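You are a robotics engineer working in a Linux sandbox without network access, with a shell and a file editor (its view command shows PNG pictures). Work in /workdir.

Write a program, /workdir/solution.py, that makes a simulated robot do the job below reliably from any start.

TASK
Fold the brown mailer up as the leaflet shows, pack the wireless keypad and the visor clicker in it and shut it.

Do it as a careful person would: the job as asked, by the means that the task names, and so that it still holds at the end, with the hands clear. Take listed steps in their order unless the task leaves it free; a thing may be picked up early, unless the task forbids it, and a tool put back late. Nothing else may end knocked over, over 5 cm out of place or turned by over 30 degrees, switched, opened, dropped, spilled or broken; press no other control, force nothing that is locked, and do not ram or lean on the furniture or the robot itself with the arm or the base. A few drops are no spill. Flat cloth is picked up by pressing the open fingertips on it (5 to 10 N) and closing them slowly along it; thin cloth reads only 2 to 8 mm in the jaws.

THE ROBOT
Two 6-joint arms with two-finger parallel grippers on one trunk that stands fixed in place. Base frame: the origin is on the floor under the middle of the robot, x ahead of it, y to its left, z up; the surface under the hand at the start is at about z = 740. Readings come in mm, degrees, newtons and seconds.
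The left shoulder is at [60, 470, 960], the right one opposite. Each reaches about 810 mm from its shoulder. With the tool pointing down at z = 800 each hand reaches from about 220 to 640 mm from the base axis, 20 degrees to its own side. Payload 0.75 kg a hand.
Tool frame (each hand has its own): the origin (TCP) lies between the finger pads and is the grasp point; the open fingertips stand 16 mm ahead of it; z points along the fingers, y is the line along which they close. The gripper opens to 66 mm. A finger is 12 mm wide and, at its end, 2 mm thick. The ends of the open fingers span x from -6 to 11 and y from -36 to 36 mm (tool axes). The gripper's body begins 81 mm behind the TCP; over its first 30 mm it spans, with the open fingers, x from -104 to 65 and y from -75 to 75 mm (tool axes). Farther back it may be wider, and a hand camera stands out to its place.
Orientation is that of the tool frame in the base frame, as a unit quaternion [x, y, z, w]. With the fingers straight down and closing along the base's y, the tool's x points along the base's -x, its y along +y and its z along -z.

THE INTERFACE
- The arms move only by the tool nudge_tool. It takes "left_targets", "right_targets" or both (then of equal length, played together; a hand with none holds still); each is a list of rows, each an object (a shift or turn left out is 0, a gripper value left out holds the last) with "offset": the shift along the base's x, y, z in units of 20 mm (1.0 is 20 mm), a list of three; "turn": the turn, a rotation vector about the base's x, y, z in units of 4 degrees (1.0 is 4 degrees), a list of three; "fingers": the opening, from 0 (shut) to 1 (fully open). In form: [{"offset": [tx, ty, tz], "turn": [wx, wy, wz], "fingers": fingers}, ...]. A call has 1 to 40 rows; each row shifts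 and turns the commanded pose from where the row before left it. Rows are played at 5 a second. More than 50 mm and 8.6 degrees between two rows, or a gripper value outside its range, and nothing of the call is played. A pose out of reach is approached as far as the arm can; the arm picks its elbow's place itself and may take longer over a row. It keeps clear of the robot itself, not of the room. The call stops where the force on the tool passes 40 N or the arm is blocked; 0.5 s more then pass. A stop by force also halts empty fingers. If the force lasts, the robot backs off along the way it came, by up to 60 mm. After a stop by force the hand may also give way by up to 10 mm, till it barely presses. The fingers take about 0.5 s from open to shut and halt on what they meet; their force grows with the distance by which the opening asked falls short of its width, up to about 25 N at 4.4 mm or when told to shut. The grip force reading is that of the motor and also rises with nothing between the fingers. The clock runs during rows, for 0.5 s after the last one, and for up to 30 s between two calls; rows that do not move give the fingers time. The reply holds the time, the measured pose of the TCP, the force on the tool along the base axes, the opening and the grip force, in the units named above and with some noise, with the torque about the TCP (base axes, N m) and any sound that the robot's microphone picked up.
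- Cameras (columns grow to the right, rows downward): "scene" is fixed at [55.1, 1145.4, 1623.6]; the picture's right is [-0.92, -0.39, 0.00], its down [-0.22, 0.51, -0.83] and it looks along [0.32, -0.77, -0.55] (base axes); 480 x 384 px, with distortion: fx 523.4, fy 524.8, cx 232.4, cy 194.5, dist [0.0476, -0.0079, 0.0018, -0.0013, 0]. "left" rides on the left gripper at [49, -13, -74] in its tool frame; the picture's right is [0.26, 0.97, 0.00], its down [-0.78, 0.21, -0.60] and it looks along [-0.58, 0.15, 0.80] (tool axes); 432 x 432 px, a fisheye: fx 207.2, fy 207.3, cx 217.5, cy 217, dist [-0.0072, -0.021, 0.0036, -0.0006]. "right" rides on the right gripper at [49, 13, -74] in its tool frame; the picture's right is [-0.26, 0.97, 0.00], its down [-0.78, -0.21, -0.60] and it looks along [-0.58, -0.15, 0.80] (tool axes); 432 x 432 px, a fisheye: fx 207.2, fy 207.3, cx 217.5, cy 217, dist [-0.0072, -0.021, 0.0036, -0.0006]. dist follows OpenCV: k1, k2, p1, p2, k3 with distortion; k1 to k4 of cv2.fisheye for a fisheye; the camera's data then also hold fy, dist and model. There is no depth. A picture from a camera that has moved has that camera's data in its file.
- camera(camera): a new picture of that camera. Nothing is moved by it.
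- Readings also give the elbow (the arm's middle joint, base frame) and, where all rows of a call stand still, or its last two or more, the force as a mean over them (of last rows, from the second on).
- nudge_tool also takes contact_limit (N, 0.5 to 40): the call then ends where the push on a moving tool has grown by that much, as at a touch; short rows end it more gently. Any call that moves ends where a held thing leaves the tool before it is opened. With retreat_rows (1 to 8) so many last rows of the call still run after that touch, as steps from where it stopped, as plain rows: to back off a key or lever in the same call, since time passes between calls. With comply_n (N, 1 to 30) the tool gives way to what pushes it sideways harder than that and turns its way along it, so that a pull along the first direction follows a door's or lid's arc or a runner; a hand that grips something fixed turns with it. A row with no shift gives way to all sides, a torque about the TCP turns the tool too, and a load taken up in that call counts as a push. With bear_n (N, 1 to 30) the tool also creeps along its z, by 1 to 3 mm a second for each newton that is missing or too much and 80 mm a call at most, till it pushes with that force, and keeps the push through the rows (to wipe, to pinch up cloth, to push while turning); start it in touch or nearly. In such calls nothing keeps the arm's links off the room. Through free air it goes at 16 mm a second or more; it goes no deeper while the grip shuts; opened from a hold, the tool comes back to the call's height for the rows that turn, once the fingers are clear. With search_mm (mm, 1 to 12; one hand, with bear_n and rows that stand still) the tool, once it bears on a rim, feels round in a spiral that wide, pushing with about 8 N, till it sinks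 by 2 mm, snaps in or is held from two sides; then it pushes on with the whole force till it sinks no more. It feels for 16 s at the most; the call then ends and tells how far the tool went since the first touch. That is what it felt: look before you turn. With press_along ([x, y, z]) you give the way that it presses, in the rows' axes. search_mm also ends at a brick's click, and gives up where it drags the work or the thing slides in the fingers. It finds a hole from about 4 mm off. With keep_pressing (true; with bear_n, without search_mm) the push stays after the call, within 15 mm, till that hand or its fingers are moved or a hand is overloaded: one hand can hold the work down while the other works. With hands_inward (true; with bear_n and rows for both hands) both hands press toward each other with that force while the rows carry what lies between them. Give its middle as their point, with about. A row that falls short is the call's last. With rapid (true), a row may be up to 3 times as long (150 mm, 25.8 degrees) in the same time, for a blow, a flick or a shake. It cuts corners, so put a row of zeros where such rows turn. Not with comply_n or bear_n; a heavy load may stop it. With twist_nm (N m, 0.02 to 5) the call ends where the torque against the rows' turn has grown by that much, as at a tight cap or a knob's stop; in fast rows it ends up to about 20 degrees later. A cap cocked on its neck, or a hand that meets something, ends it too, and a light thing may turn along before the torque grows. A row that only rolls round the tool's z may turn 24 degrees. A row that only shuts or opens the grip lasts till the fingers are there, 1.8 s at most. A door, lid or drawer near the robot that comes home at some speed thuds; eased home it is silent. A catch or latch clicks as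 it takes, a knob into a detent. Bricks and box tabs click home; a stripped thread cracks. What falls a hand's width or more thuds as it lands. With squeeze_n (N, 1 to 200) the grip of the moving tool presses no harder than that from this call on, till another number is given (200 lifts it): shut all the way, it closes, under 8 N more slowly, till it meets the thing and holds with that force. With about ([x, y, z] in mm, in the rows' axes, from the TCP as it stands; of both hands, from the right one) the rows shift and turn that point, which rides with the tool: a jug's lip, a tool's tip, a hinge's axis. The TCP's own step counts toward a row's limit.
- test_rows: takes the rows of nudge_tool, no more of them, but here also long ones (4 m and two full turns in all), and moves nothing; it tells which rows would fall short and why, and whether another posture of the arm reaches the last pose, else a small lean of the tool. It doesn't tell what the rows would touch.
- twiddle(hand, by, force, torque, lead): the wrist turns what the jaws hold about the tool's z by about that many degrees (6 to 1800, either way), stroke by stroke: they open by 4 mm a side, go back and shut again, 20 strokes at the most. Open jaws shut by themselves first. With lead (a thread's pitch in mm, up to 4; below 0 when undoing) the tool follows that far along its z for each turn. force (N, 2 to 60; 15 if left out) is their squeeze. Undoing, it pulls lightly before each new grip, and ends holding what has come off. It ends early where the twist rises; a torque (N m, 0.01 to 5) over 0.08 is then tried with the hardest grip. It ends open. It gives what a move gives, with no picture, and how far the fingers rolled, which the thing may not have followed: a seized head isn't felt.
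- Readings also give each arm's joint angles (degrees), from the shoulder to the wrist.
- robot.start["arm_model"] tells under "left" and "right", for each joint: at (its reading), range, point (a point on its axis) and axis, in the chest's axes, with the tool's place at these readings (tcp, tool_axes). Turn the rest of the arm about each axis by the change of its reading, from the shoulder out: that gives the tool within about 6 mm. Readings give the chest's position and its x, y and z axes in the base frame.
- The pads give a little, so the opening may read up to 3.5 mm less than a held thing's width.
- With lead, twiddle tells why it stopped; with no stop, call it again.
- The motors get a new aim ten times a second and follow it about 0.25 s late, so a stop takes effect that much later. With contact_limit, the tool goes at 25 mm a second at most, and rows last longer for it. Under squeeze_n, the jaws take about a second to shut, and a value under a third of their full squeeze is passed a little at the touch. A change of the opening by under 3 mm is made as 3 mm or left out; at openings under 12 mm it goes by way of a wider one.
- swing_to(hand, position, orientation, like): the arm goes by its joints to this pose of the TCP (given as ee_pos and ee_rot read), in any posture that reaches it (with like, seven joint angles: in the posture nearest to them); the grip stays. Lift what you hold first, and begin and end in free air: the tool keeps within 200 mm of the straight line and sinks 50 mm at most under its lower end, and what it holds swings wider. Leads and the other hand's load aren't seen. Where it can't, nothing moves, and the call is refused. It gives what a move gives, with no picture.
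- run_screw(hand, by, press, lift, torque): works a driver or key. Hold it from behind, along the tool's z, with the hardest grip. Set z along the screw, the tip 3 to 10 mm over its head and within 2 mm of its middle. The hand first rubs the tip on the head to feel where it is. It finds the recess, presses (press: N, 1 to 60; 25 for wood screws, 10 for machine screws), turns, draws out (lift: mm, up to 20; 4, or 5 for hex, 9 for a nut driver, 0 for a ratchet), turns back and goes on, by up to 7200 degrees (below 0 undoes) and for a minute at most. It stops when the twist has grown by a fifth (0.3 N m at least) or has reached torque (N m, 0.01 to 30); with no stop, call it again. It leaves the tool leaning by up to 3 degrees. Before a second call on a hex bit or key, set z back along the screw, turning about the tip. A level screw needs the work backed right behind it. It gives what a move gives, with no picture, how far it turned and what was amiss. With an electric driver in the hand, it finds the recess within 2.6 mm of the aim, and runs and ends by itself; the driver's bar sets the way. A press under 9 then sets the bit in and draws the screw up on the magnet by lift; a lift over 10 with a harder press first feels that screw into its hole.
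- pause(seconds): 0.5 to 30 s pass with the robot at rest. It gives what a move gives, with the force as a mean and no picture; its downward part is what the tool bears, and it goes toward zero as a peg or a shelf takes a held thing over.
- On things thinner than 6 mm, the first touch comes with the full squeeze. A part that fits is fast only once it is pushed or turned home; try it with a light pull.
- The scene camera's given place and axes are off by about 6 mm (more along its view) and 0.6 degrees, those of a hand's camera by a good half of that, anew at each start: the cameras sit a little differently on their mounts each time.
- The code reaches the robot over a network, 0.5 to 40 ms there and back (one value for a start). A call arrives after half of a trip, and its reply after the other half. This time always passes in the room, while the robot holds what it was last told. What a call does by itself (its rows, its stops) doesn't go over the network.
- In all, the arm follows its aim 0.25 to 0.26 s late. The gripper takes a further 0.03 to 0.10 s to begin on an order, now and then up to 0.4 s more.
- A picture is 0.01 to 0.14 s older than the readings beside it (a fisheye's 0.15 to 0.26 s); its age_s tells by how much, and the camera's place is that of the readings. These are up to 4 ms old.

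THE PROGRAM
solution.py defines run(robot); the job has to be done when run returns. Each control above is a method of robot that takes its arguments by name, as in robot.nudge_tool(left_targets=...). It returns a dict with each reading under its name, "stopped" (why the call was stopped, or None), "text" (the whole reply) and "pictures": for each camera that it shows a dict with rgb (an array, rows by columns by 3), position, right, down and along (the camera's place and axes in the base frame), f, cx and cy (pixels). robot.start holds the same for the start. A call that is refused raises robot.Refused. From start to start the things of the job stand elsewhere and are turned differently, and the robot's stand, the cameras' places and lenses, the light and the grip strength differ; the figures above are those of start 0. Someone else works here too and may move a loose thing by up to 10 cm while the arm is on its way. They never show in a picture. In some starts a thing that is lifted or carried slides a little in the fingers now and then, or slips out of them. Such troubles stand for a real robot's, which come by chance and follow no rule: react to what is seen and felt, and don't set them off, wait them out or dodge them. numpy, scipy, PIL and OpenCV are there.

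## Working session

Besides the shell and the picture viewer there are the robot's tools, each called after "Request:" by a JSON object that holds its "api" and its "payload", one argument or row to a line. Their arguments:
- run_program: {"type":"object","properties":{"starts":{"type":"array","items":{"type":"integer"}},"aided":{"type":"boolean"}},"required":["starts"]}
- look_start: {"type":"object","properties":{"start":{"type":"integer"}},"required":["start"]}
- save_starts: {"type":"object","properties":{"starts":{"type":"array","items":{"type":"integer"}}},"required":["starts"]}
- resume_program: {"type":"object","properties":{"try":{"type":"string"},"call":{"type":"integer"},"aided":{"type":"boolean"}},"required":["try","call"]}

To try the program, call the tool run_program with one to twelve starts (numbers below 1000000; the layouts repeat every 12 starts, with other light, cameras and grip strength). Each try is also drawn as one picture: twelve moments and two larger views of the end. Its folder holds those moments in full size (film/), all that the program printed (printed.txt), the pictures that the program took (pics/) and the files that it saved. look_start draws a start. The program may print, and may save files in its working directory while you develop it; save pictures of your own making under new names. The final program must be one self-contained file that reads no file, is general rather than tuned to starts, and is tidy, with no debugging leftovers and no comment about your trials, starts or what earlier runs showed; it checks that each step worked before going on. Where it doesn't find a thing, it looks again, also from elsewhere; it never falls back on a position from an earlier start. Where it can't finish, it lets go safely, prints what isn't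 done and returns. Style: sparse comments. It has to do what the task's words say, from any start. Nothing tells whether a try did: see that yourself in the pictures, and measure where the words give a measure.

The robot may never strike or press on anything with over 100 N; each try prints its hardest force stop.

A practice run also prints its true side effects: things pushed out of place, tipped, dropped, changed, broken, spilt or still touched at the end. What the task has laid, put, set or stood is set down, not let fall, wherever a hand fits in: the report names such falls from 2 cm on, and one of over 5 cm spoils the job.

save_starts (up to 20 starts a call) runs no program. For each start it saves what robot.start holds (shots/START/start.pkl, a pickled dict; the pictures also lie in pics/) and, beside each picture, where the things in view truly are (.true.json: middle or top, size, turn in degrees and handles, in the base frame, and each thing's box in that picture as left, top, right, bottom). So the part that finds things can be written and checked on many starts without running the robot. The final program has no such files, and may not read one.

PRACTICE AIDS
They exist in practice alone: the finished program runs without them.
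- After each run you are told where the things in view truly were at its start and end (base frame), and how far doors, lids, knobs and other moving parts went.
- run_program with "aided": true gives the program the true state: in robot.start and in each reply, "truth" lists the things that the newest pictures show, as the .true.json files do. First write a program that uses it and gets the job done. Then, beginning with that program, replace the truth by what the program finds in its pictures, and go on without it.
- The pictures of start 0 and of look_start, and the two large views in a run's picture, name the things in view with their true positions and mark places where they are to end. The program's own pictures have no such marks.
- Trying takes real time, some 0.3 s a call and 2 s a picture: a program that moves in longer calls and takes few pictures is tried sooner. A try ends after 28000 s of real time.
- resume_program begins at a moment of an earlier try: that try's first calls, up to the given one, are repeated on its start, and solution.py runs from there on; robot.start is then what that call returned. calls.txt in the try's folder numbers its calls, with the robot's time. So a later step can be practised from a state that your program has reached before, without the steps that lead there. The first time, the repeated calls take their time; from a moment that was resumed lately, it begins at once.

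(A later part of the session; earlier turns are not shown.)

View /workdir/runs/065_start12/film.png

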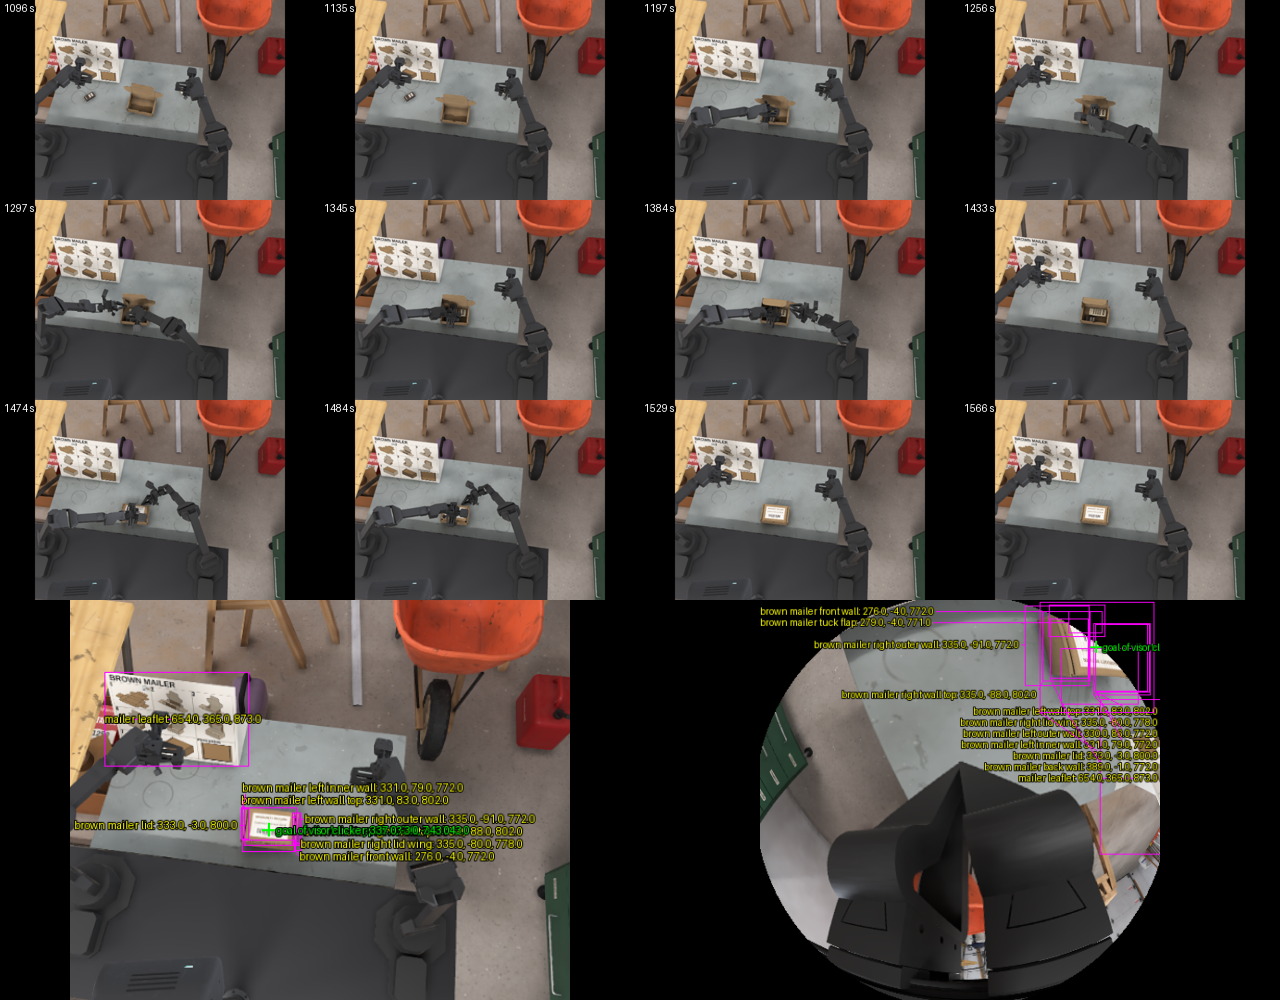

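```bash
cd /workdir && ls && wc -l src/*.py && ls runs | tail -20
```

```text
dev
pics
runs
shots
solution.py
src
start0
tools_truth.py
v
  193 src/a_geom.py
   82 src/b_model.py
   80 src/c_fit.py
  269 src/d_arms.py
   45 src/e_calib.py
   96 src/f_shape.py
   84 src/g_world.py
  249 src/h_touch.py
  135 src/i_find.py
  108 src/j_look.py
  249 src/k_move.py
  206 src/l_fold.py
  115 src/m_pack.py
  140 src/m_shut.py
   19 src/z_run.py
 2070 total
055_start14
055_start15
055_start16
055_start17
055_start18
055_start19
055_start20
055_start21
055_start22
055_start23
056_start12
057_start12
058_start12
059_start12
060_start12
061_start12
062_start12
063_start12
064_start12
065_start12
```

```bash
cd /workdir && cat src/a_geom.py src/b_model.py src/c_fit.py
```

```text
import re
from itertools import product

import cv2
import numpy as np
from numpy.linalg import inv, norm
from scipy.ndimage import gaussian_filter, map_coordinates
from scipy.optimize import least_squares, minimize
from scipy.spatial import ConvexHull
from scipy.spatial.transform import Rotation

TABLE = 740.0
HANDS = ("left", "right")
SIDE = {"left": -1, "right": 1}
OTHER = {"left": "right", "right": "left"}
UP = np.array([0.0, 0.0, 1.0])


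class Trouble(Exception):
    """A step that could not be done."""


# ---------------------------------------------------------------- geometry

def pose(p=(0, 0, 0), R=np.eye(3)):
    T = np.eye(4)
    T[:3, :3], T[:3, 3] = R, p
    return T


def unit(v):
    v = np.asarray(v, float)
    return v / (norm(v, axis=-1, keepdims=True) + 1e-12)


def sin(deg):
    return np.sin(np.radians(deg))


def cos(deg):
    return np.cos(np.radians(deg))


def heading(v):
    return np.degrees(np.arctan2(v[1], v[0]))


def wrap(deg):
    return (deg + 180) % 360 - 180


def rot(axis, deg):
    R, i, j = np.eye(3), (axis + 1) % 3, (axis + 2) % 3
    R[i, i] = R[j, j] = cos(deg)
    R[j, i], R[i, j] = sin(deg), -sin(deg)
    return R


def turn(vector):
    return cv2.Rodrigues(np.radians(np.asarray(vector, float)))[0]


def turn_of(R):
    return Rotation.from_matrix(R[:3, :3]).as_rotvec(degrees=True)


def aim(z, y):
    z, y = unit(z), np.asarray(y, float)
    y = unit(y - z * (y @ z))
    return np.array([np.cross(y, z), y, z]).T


def at(T, points):
    return np.asarray(points, float) @ T[:3, :3].T + T[:3, 3]


def small(x):
    return pose(x[:3], turn(x[3:6]))


def on_table(x, y, yaw):
    return pose((x, y, TABLE), rot(2, yaw))


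def shifted(T, v):
    return pose(T[:3, 3] + v, T[:3, :3])


def between(A, B, t):
    R = turn(t * turn_of(B[:3, :3] @ A[:3, :3].T)) @ A[:3, :3]
    return pose(A[:3, 3] + t * (B[:3, 3] - A[:3, 3]), R)


DOWN = aim((0, 0, -1), (0, 1, 0))


# -------------------------------------------------------------- kinematics

Q_LOW = np.array([-175.0, -104, 2, -175, -105, -175])
Q_HIGH = np.array([175.0, 70, 178, 175, 126, 175])
FLANGE = aim((1, 0, 0), (0, 1, 0))
UPPER_ARM = np.hypot(60, 300)


def shoulder(hand):
    return np.array([60.0, -470.0 * SIDE[hand], 960.0])


def chain(hand, q):
    """The tool's pose, and a point and the axis of each joint."""
    s, p, R = SIDE[hand], shoulder(hand), np.eye(3)
    links = ((2, s, q[0], (0, 0, 0)), (1, 1, q[1], (60, 0, 300)), (1, 1, q[2] - 90, (200, 0, 0)),
             (0, s, q[3], (100, 0, 0)), (1, 1, q[4], (105, 0, 0)), (0, s, q[5], (95, 0, 0)))
    points, axes = [], []
    for axis, sign, angle, link in links:
        points.append(p)
        axes.append(sign * R[:, axis])
        R = R @ rot(axis, sign * angle)
        p = p + R @ link
    return pose(p, R @ FLANGE), np.array(points), np.array(axes)


def forward(hand, q):
    return chain(hand, q)[0]


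def postures(hand, T):
    """Both wrist postures that give this pose, whatever the joints' ranges."""
    s, w = SIDE[hand], T[:3, 3] - 200 * T[:3, 2] - shoulder(hand)
    r, d = np.hypot(w[0], w[1]), norm(w)
    if not 20 < d < UPPER_ARM + 299.9:
        return []
    lean = 90 - heading((r, w[2])) - np.degrees(np.arccos((UPPER_ARM ** 2 + d * d - 9e4) / (2 * UPPER_ARM * d)))
    q2 = lean - heading((300, 60))
    dip = heading((r - UPPER_ARM * sin(lean), UPPER_ARM * cos(lean) - w[2]))
    R = (rot(2, heading(w)) @ rot(1, dip)).T @ T[:3, :3] @ FLANGE.T
    bend = np.degrees(np.arccos(np.clip(R[0, 0], -1, 1)))
    return [np.array([s * heading(w), q2, dip + 90 - q2, s * heading((-k * R[2, 0], k * R[1, 0])), k * bend,
                      s * heading((k * R[0, 2], k * R[0, 1]))]) for k in (1, -1)]


# ----------------------------------------------------------------- cameras

class View:
    """One picture with its lens and its place."""

    def __init__(self, picture):
        self.rgb = np.asarray(picture["rgb"])
        self.lens = picture
        self.fisheye = picture.get("model") == "fisheye"
        self.dist = np.array(picture.get("dist", np.zeros(5)), float)
        self.focus = np.array([picture["f"], picture.get("fy", picture["f"])])
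        self.centre = np.array([picture["cx"], picture["cy"]])
        u, _, v = np.linalg.svd(np.array([picture["right"], picture["down"], picture["along"]], float).T)
        self.given = pose(picture["position"], u @ v)
        self.T = self.given
        self.smooth = gaussian_filter(self.rgb.astype(np.float32), (0.6, 0.6, 0))
        self.light = self.smooth.mean(2)
        self.white = np.percentile(self.light, 85)
        self.warm = (self.smooth[..., 0] - self.smooth[..., 2]) / (3 * self.light + 0.1 * self.white)

    def project(self, points, T=None):
        T = self.T if T is None else T
        Q, d = (np.asarray(points, float) - T[:3, 3]) @ T[:3, :3], self.dist
        if self.fisheye:
            r = np.hypot(Q[..., 0], Q[..., 1]) + 1e-9
            a = np.minimum(np.arctan2(r, Q[..., 2]), 1.7)
            b = a * a
            xy = Q[..., :2] * (a * (1 + b * (d[0] + b * (d[1] + b * (d[2] + b * d[3])))) / r)[..., None]
        else:
            x, y = np.moveaxis(np.clip(Q[..., :2] / np.maximum(Q[..., 2:], 1), -1.2, 1.2), -1, 0)
            b = x * x + y * y
            k = 1 + b * (d[0] + b * (d[1] + b * d[4]))
            xy = np.stack([x * k + 2 * d[2] * x * y + d[3] * (b + 2 * x * x),
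                           y * k + d[2] * (b + 2 * y * y) + 2 * d[3] * x * y], -1)
        return xy * self.focus + self.centre

    def rays(self, pixels, T=None):
        T = self.T if T is None else T
        want = (np.asarray(pixels, float) - self.centre) / self.focus
        xy = want.copy()
        for _ in range(7):
            r = norm(xy, axis=-1, keepdims=True) + 1e-9
            D = np.concatenate([xy * np.sin(r) / r, np.cos(r)] if self.fisheye else [xy, np.ones_like(r)], -1)
            xy += want - (self.project(100 * D, np.eye(4)) - self.centre) / self.focus
        return unit(D) @ T[:3, :3].T

    def inside(self, pixels, border=3):
        ok = np.all((pixels > border) & (pixels < np.array(self.light.shape[::-1]) - 1 - border), -1)
        return ok & (norm(pixels - self.centre, axis=-1) < 218 - border) if self.fisheye else ok

    def sample(self, layer, pixels):
        return map_coordinates(layer, [pixels[..., 1], pixels[..., 0]], order=1, mode="nearest")


# -------------------------------------------------------------- the mailer
# Its frame lies on the table under the middle of the floor panel: x to the right, y toward the lid.

CARD = 3.0
HALF_X, HALF_Y, WALL = 88.5, 56.5, 61.0


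def both_halves(half):
    return half + [(-x, y) for x, y in reversed(half)]


def blank():
    """Panel name: parent, a point of its crease, the way it lies from there, its outline."""
    panels = {
        "floor": (None, (0, 0), (0, 1), both_halves([(88.5, -56.5), (88.5, 56.5)])),
        "front": ("floor", (0, -56.5), (0, -1), both_halves([(85, -117.3), (85, -56.5)])),
        "back": ("floor", (0, 56.5), (0, 1), both_halves([(85, 56.5), (85, 117.5)])),
        "lid": ("back", (0, 117.5), (0, 1), both_halves([(77, 117.5), (77, 227)])),
        "tuck": ("lid", (0, 227), (0, 1), both_halves([(72, 227), (72, 264), (69.5, 273), (63, 279.5), (54, 282)])),
    }
    ear = [(85, 59), (133, 59), (137, 63), (137, 99.5), (113, 114.5), (85, 114.5)]
    wing = [(77, 120), (90, 123), (102, 130), (112, 139.5), (121, 151.5), (128, 166), (128, 202.5), (77, 221.5)]
    for hand, s in SIDE.items():
        for name, parent, x, outline in (
                ("front ear", "front", 85, [(x, -y) for x, y in reversed(ear)]),
                ("back ear", "back", 85, ear),
                ("outer", "floor", 88.5, [(88.5, -57.7), (149.3, -57.7), (149.3, 57.7), (88.5, 57.7)]),
                ("top", hand + " outer", 149.3, [(149.3, -53.7), (156.3, -53.7), (156.3, 53.7), (149.3, 53.7)]),
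                ("inner", hand + " top", 156.3, [(156.3, -53.7), (215, -51.7), (215, 51.7), (156.3, 53.7)]),
                ("wing", "lid", 77, wing)):
            panels[hand + " " + name] = (parent, (s * x, 0), (s, 0), [(s * a, b) for a, b in outline[::s]])
    return {name: (parent, np.array([*crease, CARD / 2]), np.array([*way, 0.0]), np.array(outline, float))
            for name, (parent, crease, way, outline) in panels.items()}


PANELS = blank()
CREASES = [name for name in PANELS if name != "floor"]


def unfold(M, angles):
    """For each panel, the transform from the flat blank to where it is now."""
    frames = {"floor": M}
    for name in CREASES:
        parent, crease, way, _ = PANELS[name]
        R = turn(np.cross(way, UP) * angles.get(name, 0.0))
        frames[name] = frames[parent] @ pose(crease - R @ crease, R)
    return frames


def rim_samples(step=5.0):
    """Points along each panel's outline: the panel, the point, the outward normal."""
    rows = []
    for k, (_, _, _, outline) in enumerate(PANELS.values()):
        for a, b in zip(outline, np.roll(outline, -1, 0)):
            n, out = int(norm(b - a) / step), unit((b[1] - a[1], a[0] - b[0]))
            rows += [(k, *(a + (b - a) * (i + 0.5) / n), CARD / 2, *out, 0) for i in range(n)]
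    rows = np.array(rows)
    return rows[:, 0].astype(int), rows[:, 1:4], rows[:, 4:7]


RIM_PANEL, RIM_POINT, RIM_OUT = rim_samples()


def depth_in(outline, xy):
    """How far points lie inside a convex outline."""
    edge = np.roll(outline, -1, 0) - outline
    out = unit(edge[:, ::-1] * (1, -1))
    return ((outline * out).sum(1) - xy @ out.T).min(-1)


def cast(frames, eye, rays, grow=0.0):
    """For each ray, the distance to the first panel that it meets, and that panel's number."""
    best, which = np.full(len(rays), np.inf), np.full(len(rays), -1)
    for k, name in enumerate(PANELS):
        F = frames[name]
        o, d = (eye - F[:3, 3]) @ F[:3, :3], rays @ F[:3, :3]
        t = (CARD / 2 - o[2]) / np.where(np.abs(d[:, 2]) < 1e-6, 1e-6, d[:, 2])
        hit = (t > 0) & (t < best) & (depth_in(PANELS[name][3], o[:2] + t[:, None] * d[:, :2]) > -grow)
        best[hit], which[hit] = t[hit], k
    return best, which


# ------------------------------------------------- fitting it to pictures

def rim_now(frames, index, lift):
    F = np.array([frames[name] for name in PANELS])[RIM_PANEL[index]]
    return np.einsum("nij,nj->ni", F[:, :3, :3], RIM_POINT[index] + lift[:, None] * UP) + F[:, :3, 3]


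def silhouette(view, frames):
    """The rim samples that show against the background: number, face, pixel, outward way in the picture."""
    index, eye = np.arange(len(RIM_PANEL)), view.T[:3, 3]
    R = np.array([frames[name][:3, :3] for name in PANELS])[RIM_PANEL]
    P = rim_now(frames, index, np.zeros(len(index)))
    out, face = np.einsum("nij,nj->ni", R, RIM_OUT), R[:, :, 2]
    sight = unit(P - eye)
    across = unit(np.cross(sight, np.cross(face, out)))
    across *= np.sign((across * out).sum(1))[:, None]
    lift = CARD / 2 * np.sign((across * face).sum(1))
    P = P + lift[:, None] * face
    far = norm(P - eye, axis=1)
    beside = unit(P + across * (3.5 * far / view.focus[0] + 1.5)[:, None] - eye)
    pixel = view.project(P)
    along = unit(view.project(P + 0.5 * np.cross(face, out)) - pixel)
    way = along[:, ::-1] * (1, -1)
    way *= np.sign(((view.project(P + 0.5 * across) - pixel) * way).sum(1))[:, None]
    ok = (cast(frames, eye, beside)[1] < 0) & view.inside(pixel, 5) & (np.abs((sight * face).sum(1)) > 0.15)
    return index[ok], lift[ok], pixel[ok], way[ok]


def match_edges(view, frames, reach):
    """Seeks the step from brown to not brown near each silhouette sample."""
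    index, lift, pixel, way = silhouette(view, frames)
    steps = np.arange(-reach - 2, reach + 2.1, 0.5)
    line = pixel[:, None] + way[:, None] * steps[:, None]
    warm, light = view.sample(view.warm, line), view.sample(view.light, line)
    lit = view.inside(line) & (light > 0.36 * view.white)
    drop = (warm[:, :-8] - warm[:, 8:]) * lit[:, :-8] * lit[:, 8:]
    slope = warm[:, 3:-5] - warm[:, 5:-3]
    k = np.clip(((drop > 0.045) * slope).argmax(1), 1, slope.shape[1] - 2)
    i = np.arange(len(k))
    a, b, c = slope[i, k - 1], slope[i, k], slope[i, k + 1]
    offset = steps[k + 4] + 0.25 * np.clip((a - c) / np.minimum(a - 2 * b + c, -1e-9), -1, 1)
    ok = drop[i, k] > 0.045
    seen = lit[:, len(steps) // 2 - 4] & lit[:, len(steps) // 2 + 4]
    return index[ok], lift[ok], (pixel + way * offset[:, None])[ok], way[ok], int(seen.sum())


def locate_camera(view, frames, reach=28):
    """Moves the view's camera till the mailer's outline fits. Returns the number and share of samples that do."""
    for r in [r for r in (28, 20, 12, 6) if r <= reach] + [3, 2]:
        index, lift, found, way, seen = match_edges(view, frames, r)
        if len(index) < 40:
            return 0, 0.0
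        P = rim_now(frames, index, lift)
        fit = least_squares(lambda x: ((view.project(P, view.T @ small(x)) - found) * way).sum(1),
                            np.zeros(6), loss="cauchy", f_scale=max(0.5, r / 6), max_nfev=12)
        view.T = view.T @ small(fit.x)
    good = np.abs(fit.fun) < 1
    view.matches = index[good], lift[good], found[good], way[good]
    return int(good.sum()), good.sum() / max(seen, 1)


def fit_mailer(views, M, angles, free=(), reaches=(12, 6, 3, 2)):
    """Fits the mailer's place, and the free creases, to views. Returns them with the share of samples that fit."""
    def state(x):
        return M @ pose((x[0], x[1], 0), rot(2, x[2])), {**angles, **{n: angles.get(n, 0) + d for n, d in zip(free, x[3:])}}

    def misses(x):
        frames = unfold(*state(x))
        return np.concatenate([((view.project(rim_now(frames, index, lift)) - found) * way).sum(1)
                               for view, (index, lift, found, way, _) in zip(views, matches)] + [x / spread])

    x, spread = np.zeros(3 + len(free)), np.array([15, 15, 8] + [20] * len(free))
    for reach in reaches:
        frames = unfold(*state(x))
        matches = [match_edges(view, frames, reach) for view in views]
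        fit = least_squares(misses, x, loss="cauchy", f_scale=max(0.7, reach / 5), max_nfev=8)
        x = fit.x
    return *state(x), (np.abs(fit.fun[:-len(x)]) < 1.5).sum() / max(1, sum(m[4] for m in matches))
```

```bash
cd /workdir && cat src/d_arms.py src/e_calib.py src/f_shape.py
```

```text
# ---------------------------------------------------------------- the arms

STIFFNESS = np.array([2.8, 3.9, 5, 3, 3, 3])  # N m per degree
LAG = np.array([[-0.22, -0.1, -0.55, -0.05, -0.35, -0.25], [0.06, 0.8, 0.0, 0.2, 0.2, 0.15]])  # degrees, each way
SAG = np.array([[0, 0.29, 0, 0.8, 0, 0], [0, 0.13, 0, 0.42, 0, 0]])  # degrees per N m of weight, each way


class Arm:
    """One arm: its calibration, the pose that it is told and the lag of its joints."""

    SPREAD = np.array([3, 3, 3, 4, 4, 4, 8, 8, 6, 3.5, 3.5, 8, 0.35, 0.35, 0.35])

    def __init__(self, hand, reply):
        self.hand = hand
        self.error = np.zeros(15)  # joint zeros, shift of the foot, camera mount
        self.lag = LAG.copy()
        self.way = np.zeros(6)
        self.push = np.zeros(3)  # the force that the fingertips are to exert
        self.opening = 66.0
        self.load = []  # what it carries: solids with their poses in the tool's frame
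        self.holding = False  # whether it is keeping the mailer down
        self.lost = False  # whether a stop has left the commanded pose in doubt
        self.update(reply)
        self.told = self.read
        self.goal = self.q

    def update(self, reply):
        h = self.hand
        self.read = pose(reply[h + "_ee_pos"], Rotation.from_quat(reply[h + "_ee_rot"]).as_matrix())
        self.angles = np.delete(np.array(reply[h + "_joint angles"], float), 2)
        self.width = reply[h + "_grip_width"]
        self.force = np.array(reply.get(h + "_mean force", reply[h + "_ft_force"]), float)

    def corrected(self, read, angles, error):
        nominal, true = forward(self.hand, angles), forward(self.hand, angles + error[:6])
        return pose(read[:3, 3] + (true - nominal)[:3, 3] + error[6:9], true[:3, :3] @ nominal[:3, :3].T @ read[:3, :3])

    @property
    def T(self):
        return self.corrected(self.read, self.angles, self.error)

    @property
    def q(self):
        found = self.postures(self.T)
        return min(found, key=lambda q: np.abs(q - self.angles).sum()) if found else self.angles

    @property
    def target(self):
        return self.pose_at(self.goal)

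    def pose_at(self, q):
        return shifted(forward(self.hand, q + self.error[:6]), self.error[6:9])

    def postures(self, T):
        return [q - self.error[:6] for q in postures(self.hand, shifted(T, -self.error[6:9]))]

    def solve(self, T, margin=2.0):
        """The joint readings for a true pose, with the wrist bent down and clear of its singularity."""
        for q in self.postures(T)[:1]:
            if q[4] > 8 + margin and np.all(q > Q_LOW + margin) and np.all(q < Q_HIGH - margin):
                return q
        return None

    def stiffness(self):
        """Newtons per millimetre at the fingertips."""
        T, points, axes = chain(self.hand, self.goal)
        levers = np.cross(axes, at(T, TIP) - points)
        return inv(np.radians(levers.T / STIFFNESS) @ levers / 1000 + 0.3 * np.eye(3))

    def lead(self, q, way):
        T, points, axes = chain(self.hand, q)
        masses = ((0.9, 1, points[1:3].mean(0)), (0.8, 2, points[3]), (0.2, 3, points[4]), (0.8, 5, at(T, (0, 0, -110))))
        weight = sum(9.81e-3 * kg * np.cross(points - p, axes)[:, 2] * (np.arange(6) <= last) for kg, last, p in masses)
        lag = self.lag + SAG * weight
        load = np.cross(axes, at(T, TIP) - points) @ self.push / 1000 / STIFFNESS
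        told = q + load + np.where(way == 0, lag.mean(0), np.where(way < 0, lag[0], lag[1]))
        return forward(self.hand, np.clip(told, Q_LOW + 0.5, Q_HIGH - 0.5))


def rows_between(A, B):
    return int(max(norm(B[:3, 3] - A[:3, 3]) / 48, norm(turn_of(B @ inv(A))) / 8.3)) + 1


class Hands:
    """Moves both arms in true coordinates."""

    def __init__(self, robot):
        self.robot, self.reply, self.clicks = robot, robot.start, 0
        self.arms = {h: Arm(h, robot.start) for h in HANDS}

    def __getitem__(self, hand):
        return self.arms[hand]

    def take(self, reply):
        self.reply = reply
        self.clicks += reply["text"].count("click")
        for arm in self.arms.values():
            arm.update(reply)

    def swing(self, hand, q):
        arm = self[hand]
        T = arm.lead(q, np.zeros(6))
        try:
            self.take(self.robot.swing_to(hand=hand, position=T[:3, 3].tolist(), like=np.insert(q, 2, 0).tolist(),
                                          orientation=Rotation.from_matrix(T[:3, :3]).as_quat().tolist()))
        except self.robot.Refused:
            return False
        arm.told, arm.goal, arm.way, arm.lost = T, q, np.zeros(6), False
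        return True

    def send(self, told, still=0, openings=(), **options):
        """Plays lists of commanded poses, going on where card slipping off a finger has ended a call."""
        first, count = 0, max(map(len, told.values()))
        for _ in range(8):
            rows, owners, now = {h: [] for h in told}, [], {h: self[h].told for h in told}
            for i in range(first, count):
                to = {h: path[min(i, len(path) - 1)] for h, path in told.items()}
                n = max(rows_between(now[h], to[h]) for h in told)
                for h in told:
                    self[h].opening = float(openings[h][i]) if h in openings else self[h].opening
                    rows[h] += n * [{"offset": ((to[h] - now[h])[:3, 3] / (20 * n)).tolist(),
                                     "turn": (turn_of(to[h] @ inv(now[h])) / (4 * n)).tolist(),
                                     "fingers": self[h].opening / 66}]
                now, owners = to, owners + n * [i]
            ended = self.play({h: rows[h] + still * [{"fingers": self[h].opening / 66}] for h in told}, options)
            if ended is None:
                for h in told:
                    self[h].told = now[h]
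                return self.ease()
            first = owners[min(ended, len(owners) - 1)]
        raise Trouble("the hands keep being stopped")

    def play(self, rows, options):
        """Returns the number of the row in which the rows ended early, if they did."""
        for i in range(0, max(map(len, rows.values())), 40):
            before = {h: self[h].read for h in HANDS}
            self.take(self.robot.nudge_tool(**{h + "_targets": r[i:i + 40] for h, r in rows.items()}, **options))
            if "out of reach" in self.reply["text"] or self.reply["stopped"] and "left the tool" not in self.reply["text"]:
                self.lose_track()
            if self.reply["stopped"]:
                for h in HANDS:
                    self.take_up(h, None if h in rows else before[h])
                row = re.search(r"in row (\d+)", self.reply["text"])
                return i + (int(row[1]) - 1 if row else 39)
        return None

    def take_up(self, hand, before):
        """A stop sets both commanded poses to the measured ones; an idle hand is put back as it was."""
        arm = self[hand]
        arm.lost = True
        if before is None:
            push, arm.push = arm.push, np.zeros(3)
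            arm.told, arm.push = arm.lead(arm.q, np.zeros(6)), push
        elif arm.push.any():
            step = {"offset": ((arm.told - before)[:3, 3] / 60).tolist(), "turn": (turn_of(arm.told @ inv(before)) / 12).tolist()}
            self.take(self.robot.nudge_tool(**{hand + "_targets": 3 * [step]}))

    def lose_track(self):
        for arm in self.arms.values():
            arm.goal, arm.way, arm.push, arm.holding, arm.lost = arm.q, np.zeros(6), np.zeros(3), False, True
            arm.told = arm.lead(arm.goal, arm.way)
        raise Trouble("a hand is blocked")

    def ease(self):
        """A press grows as it lasts; this keeps a holding hand's well under the force that stops the robot."""
        for h, arm in self.arms.items():
            if arm.holding and norm(arm.force) > 31 and arm.push[2] < -9:
                arm.push = arm.push + min(norm(arm.force) - 27, 8) / 1.3 * UP
                self.send({h: [arm.lead(arm.goal, arm.way)]})

    def wait(self, seconds):
        for _ in range(int(np.ceil(seconds / 4))):
            self.take(self.robot.pause(seconds=min(seconds, 4)))
            if self.reply["stopped"]:
                self.lose_track()
            self.ease()

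    def run(self, paths, still=0, pushes=(), **options):
        """Follows lists of joint readings, leading each joint by its friction. Pushes are forces along the way."""
        told = {}
        for h, path in paths.items():
            arm, told[h] = self[h], []
            last = arm.goal
            for i, q in enumerate(path):
                arm.push = pushes[h][i] if h in pushes else arm.push
                moved = np.abs(q - last) > 0.08
                arm.way = np.where(moved, np.sign(q - last), arm.way)
                last = np.where(moved, q, last)
                told[h].append(arm.lead(q, arm.way))
            arm.goal = path[-1]
        self.send(told, still, **options)

    def joint_path(self, hand, poses):
        path = [self[hand].solve(T, 0.5) for T in poses]
        if any(q is None for q in path):
            raise Trouble(f"the {hand} arm cannot reach")
        return path

    def line(self, hand, T, step=15.0, start=None):
        A = self[hand].target if start is None else start
        n = int(max(norm((T - A)[:3, 3]) / step, norm(turn_of(T @ inv(A))) / min(6.0, step))) + 1
        return [between(A, T, (i + 1) / n) for i in range(n)]

    def follow(self, hand, poses, still=0, **options):
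        self.run({hand: self.joint_path(hand, poses)}, still, **options)

    def move(self, hand, T, step=15.0, still=0, **options):
        self.follow(hand, self.line(hand, T, step), still, **options)

    def arc(self, hand, q, start=None):
        start = self[hand].goal if start is None else start
        n = int(np.max(np.abs(q - start) * (1.8, 1.8, 1.8, 1, 1, 1)) / 7) + 1
        return [start + (q - start) * (i + 1) / n for i in range(n)]

    def miss(self, hand):
        return norm(at(self[hand].T, TIP) - at(self[hand].target, TIP))

    def settle(self, hand, within=1.0, tries=5):
        """Works the friction out of a hand that is in free air."""
        arm = self[hand]
        for _ in range(tries):
            if self.miss(hand) < within:
                break
            if norm(arm.force) > 19:
                raise Trouble(f"the {hand} hand meets something")
            miss = arm.goal - arm.q
            for j in np.flatnonzero(arm.way):
                k = int(arm.way[j] > 0)
                arm.lag[k, j] += np.clip(0.8 * miss[j], -0.7, 0.7) * (j not in (3, 5))
            arm.lag = np.clip(arm.lag, LAG - 1.2, LAG + 1.2)
            arm.way = np.where(np.abs(miss) > (0.05, 0.06, 0.07, 0.3, 0.15, 0.5), np.sign(miss), 0)
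            self.send({hand: [arm.lead(arm.goal, arm.way)]}, 1)
        arm.way = np.zeros(6)
        self.send({hand: [arm.lead(arm.goal, arm.way)]})

    def touch(self, hand, way=-UP, most=16):
        """Creeps on till the fingertips are held back. Returns whether they were."""
        arm, start = self[hand], self[hand].target
        for step in range(2, most + 1, 2):
            self.follow(hand, [shifted(start, step * way)])
            if (at(arm.target, TIP) - at(arm.T, TIP)) @ way > 2.8:
                return True
        return False

    def press(self, hand, newtons, holding=False):
        """Bears down where the hand is now."""
        arm = self[hand]
        arm.goal, arm.way, arm.push, arm.holding = arm.q, np.array([0, np.sign(newtons), 0, 0, 0, 0]), -newtons * UP, holding
        self.send({hand: [between(arm.told, arm.lead(arm.goal, arm.way), t) for t in (0.5, 1)]}, 1)

    def grip(self, hand, opening, **options):
        self[hand].opening = opening
        self.send({hand: [self[hand].told]}, 3, **options)
        return self[hand].width

    def look(self, camera):
        view = View(self.robot.camera(camera=camera)["pictures"][camera])
        view.camera = camera
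        if camera in HANDS:
            arm = self[camera]
            view.read, view.angles = arm.read, arm.angles
            view.T = self.camera_pose(view, arm.error)
        return view

    def camera_pose(self, view, error):
        tool = self[view.camera].corrected(view.read, view.angles, error)
        return tool @ inv(view.read) @ view.given @ small(error[9:])


# ------------------------------------------------------------- calibration

def calibrate(hands, views, place):
    """Fits both arms' errors, and the flat blank's place, to views of it. Returns the place and the residual."""
    data = []
    for view in views:
        index, lift, found, way = [a[::3] for a in view.matches]
        data.append((view, RIM_POINT[index] + lift[:, None] * UP, found, way))

    def misses(x):
        errors = dict(zip(HANDS, x[:30].reshape(2, 15)))
        out = [x[:30] / np.tile(Arm.SPREAD, 2), (x[30:] - place) / 50]
        for view, P, found, way in data:
            T = hands.camera_pose(view, errors[view.camera])
            e = ((view.project(at(on_table(*x[30:]), P), T) - found) * way).sum(1)
            out.append(0.7 * e / (1 + (e / 2) ** 2) ** 0.25)
        return np.concatenate(out)

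    x = least_squares(misses, np.concatenate([hands[h].error for h in HANDS] + [place]), max_nfev=12).x
    for h, error in zip(HANDS, x[:30].reshape(2, 15)):
        hands[h].error = error
    return x[30:], np.sqrt(np.mean(misses(x)[len(x):] ** 2))


def viewpoints(arm, M, count, allowed):
    """Postures with well spread wrist angles whose camera sees the blank."""
    rng, found = np.random.default_rng(1), []
    for _ in range(2500):
        R = turn(rng.uniform(0, 45) * rot(2, rng.uniform(0, 360))[0]) @ rot(2, rng.uniform(0, 360)) @ DOWN
        sight = R @ (-0.75, -0.15 * SIDE[arm.hand], 0.64)
        if sight[2] > -0.7:
            continue
        eye = at(M, (rng.uniform(-40, 40), rng.uniform(10, 70), 0)) + sight / sight[2] * rng.uniform(180, 250)
        T = pose(eye - R @ (49, 0, -74), R)
        q = arm.solve(T, 7)
        if q is not None and abs(q[3]) < 75 and T[2, 3] > 850 and 260 < T[0, 3] < 440 and at(T, (0, 0, -200))[0] > 190:
            found.append(q)
    found = np.array([q for q in found[:400] if allowed(q)] + [PARK])
    chosen = [found[np.abs(found - np.median(found, 0)).sum(1).argmin()]]
    for _ in range(count - 1):
        gaps = norm((found[:, None] - np.array(chosen)) * (2, 2, 1.5, 1, 1.3, 0.5), axis=2).min(1)
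        chosen.append(found[gaps.argmax()])
    return sorted(chosen, key=lambda q: q[5])


# ------------------------------------------------------- the hand's shape

class Solid:
    """A convex body, from slices (z, x from, x to, y from, y to)."""

    def __init__(self, *slices, step=15.0):
        rings = np.array([[(a, c, z), (b, c, z), (b, d, z), (a, d, z)] for z, a, b, c, d in slices], float)
        self.slices, corners = slices, rings.reshape(-1, 3)
        self.low, self.high = corners.min(0), corners.max(0)
        self.planes = np.unique(ConvexHull(corners).equations.round(3), axis=0)
        edges = [*zip(corners, np.roll(rings, 1, 1).reshape(-1, 3)), *zip(corners[:-4], corners[4:])]
        self.points = np.unique(np.vstack([np.linspace(a, b, int(norm(b - a) / step) + 2) for a, b in edges]), axis=0)

    def gap(self, T, points):
        """The least distance to the points, up to FAR."""
        P = (points - T[:3, 3]) @ T[:3, :3]
        P = P[((P > self.low - FAR) & (P < self.high + FAR)).all(1)]
        return (P @ self.planes[:, :3].T + self.planes[:, 3]).max(1, initial=-np.inf).min(initial=FAR)


FAR = 30.0
FINGER = Solid((16, -3, 8, 0, 2), (0, -6.5, 11.5, 0, 8.5), (-25, -15.5, 21, 0, 18), (-52, -26, 31.5, 1, 26),
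               (-73, -17, 25, 3, 25), step=8.0)
BODY = [Solid((-72, -14, 25, -76, 76), (-101, -14, 25, -76, 76)),
        Solid((-72, 25, 62, -24, 24), (-83, 25, 67, -24, 24), (-93, 25, 60, -24, 24)),
        Solid((-80, -37, 20, -20, 20), (-135, -37, 20, -22, 22), (-230, -30, 30, -32, 32)),
        Solid((-98, -112, -106, -23, 23), (-120, -123, -37, -23, 23), (-143, -78, -37, -23, 23))]
FOREARM = Solid((0, -32, 32, -35, 35), (330, -32, 32, -35, 35), step=25.0)
TIP = np.array([2.5, 0, 16])


def hand_parts(T, opening):
    """The hand's solids with their poses; the two fingers come first."""
    return [(FINGER, T @ pose((0, s * opening / 2, 0), np.diag([1.0, s, 1]))) for s in (1, -1)] + [(b, T) for b in BODY]


def arm_parts(arm, q, opening=None):
    T, joints, axes = chain(arm.hand, q + arm.error[:6])
    forearm = pose(joints[4] + arm.error[6:9], aim(joints[2] - joints[4], axes[4]))
    T = shifted(T, arm.error[6:9])
    return (hand_parts(T, arm.opening if opening is None else opening) + [(FOREARM, forearm)]
            + [(solid, T @ grip) for solid, grip in arm.load])


def surface(solids):
    return np.vstack([at(T, solid.points) for solid, T in solids])


def gap_to(solids, points):
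    return min(solid.gap(T, points) for solid, T in solids)


def gap_between(A, B):
    return min(gap_to(A, surface(B)), gap_to(B, surface(A)))


def card_samples(step=8.0):
    rows = {}
    for k, (name, (_, _, _, outline)) in enumerate(PANELS.items()):
        low, high = outline.min(0), outline.max(0)
        grid = np.stack(np.meshgrid(*[np.arange(a + 3, b, step) for a, b in zip(low, high)]), -1).reshape(-1, 2)
        xy = np.vstack([grid[depth_in(outline, grid) > 2], outline, RIM_POINT[RIM_PANEL == k, :2]])
        rows[name] = np.c_[xy, np.full(len(xy), CARD / 2)]
    return rows


CARD_POINTS = card_samples()


def card_points(frames, without=()):
    return np.vstack([at(frames[name], P) for name, P in CARD_POINTS.items() if name not in without])


def lean(tilt, toward, roll=0):
    """The tool, tilted to point toward a heading. Unrolled, its camera is below and its fingers close across."""
    return rot(2, toward) @ rot(1, -tilt) @ DOWN @ rot(2, roll)


def stances(*columns):
    """All combinations of the values, those that stay nearest to each column's first one coming first."""
    return [values for _, values in sorted((sum(i for i, _ in row), tuple(v for _, v in row))
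                                           for row in product(*map(enumerate, columns)))]


def tip_at(point, R, tip=TIP):
    return pose(point - R @ tip, R)


def tip_against(point, way, R, opening=0.0, finger=0):
    """The pose in which a fingertip, or both, pushing along a way just meets the face through a point."""
    ys = [s * (opening / 2 + t) for s in ([finger] if finger else [1, -1]) for t in (0, 2)]
    corners = np.array([(x, y, 16) for x in (-3, 8) for y in ys]) @ R.T
    middle = corners.mean(0)
    return pose(point - middle - way * ((corners - middle) @ way).max(), R)
```

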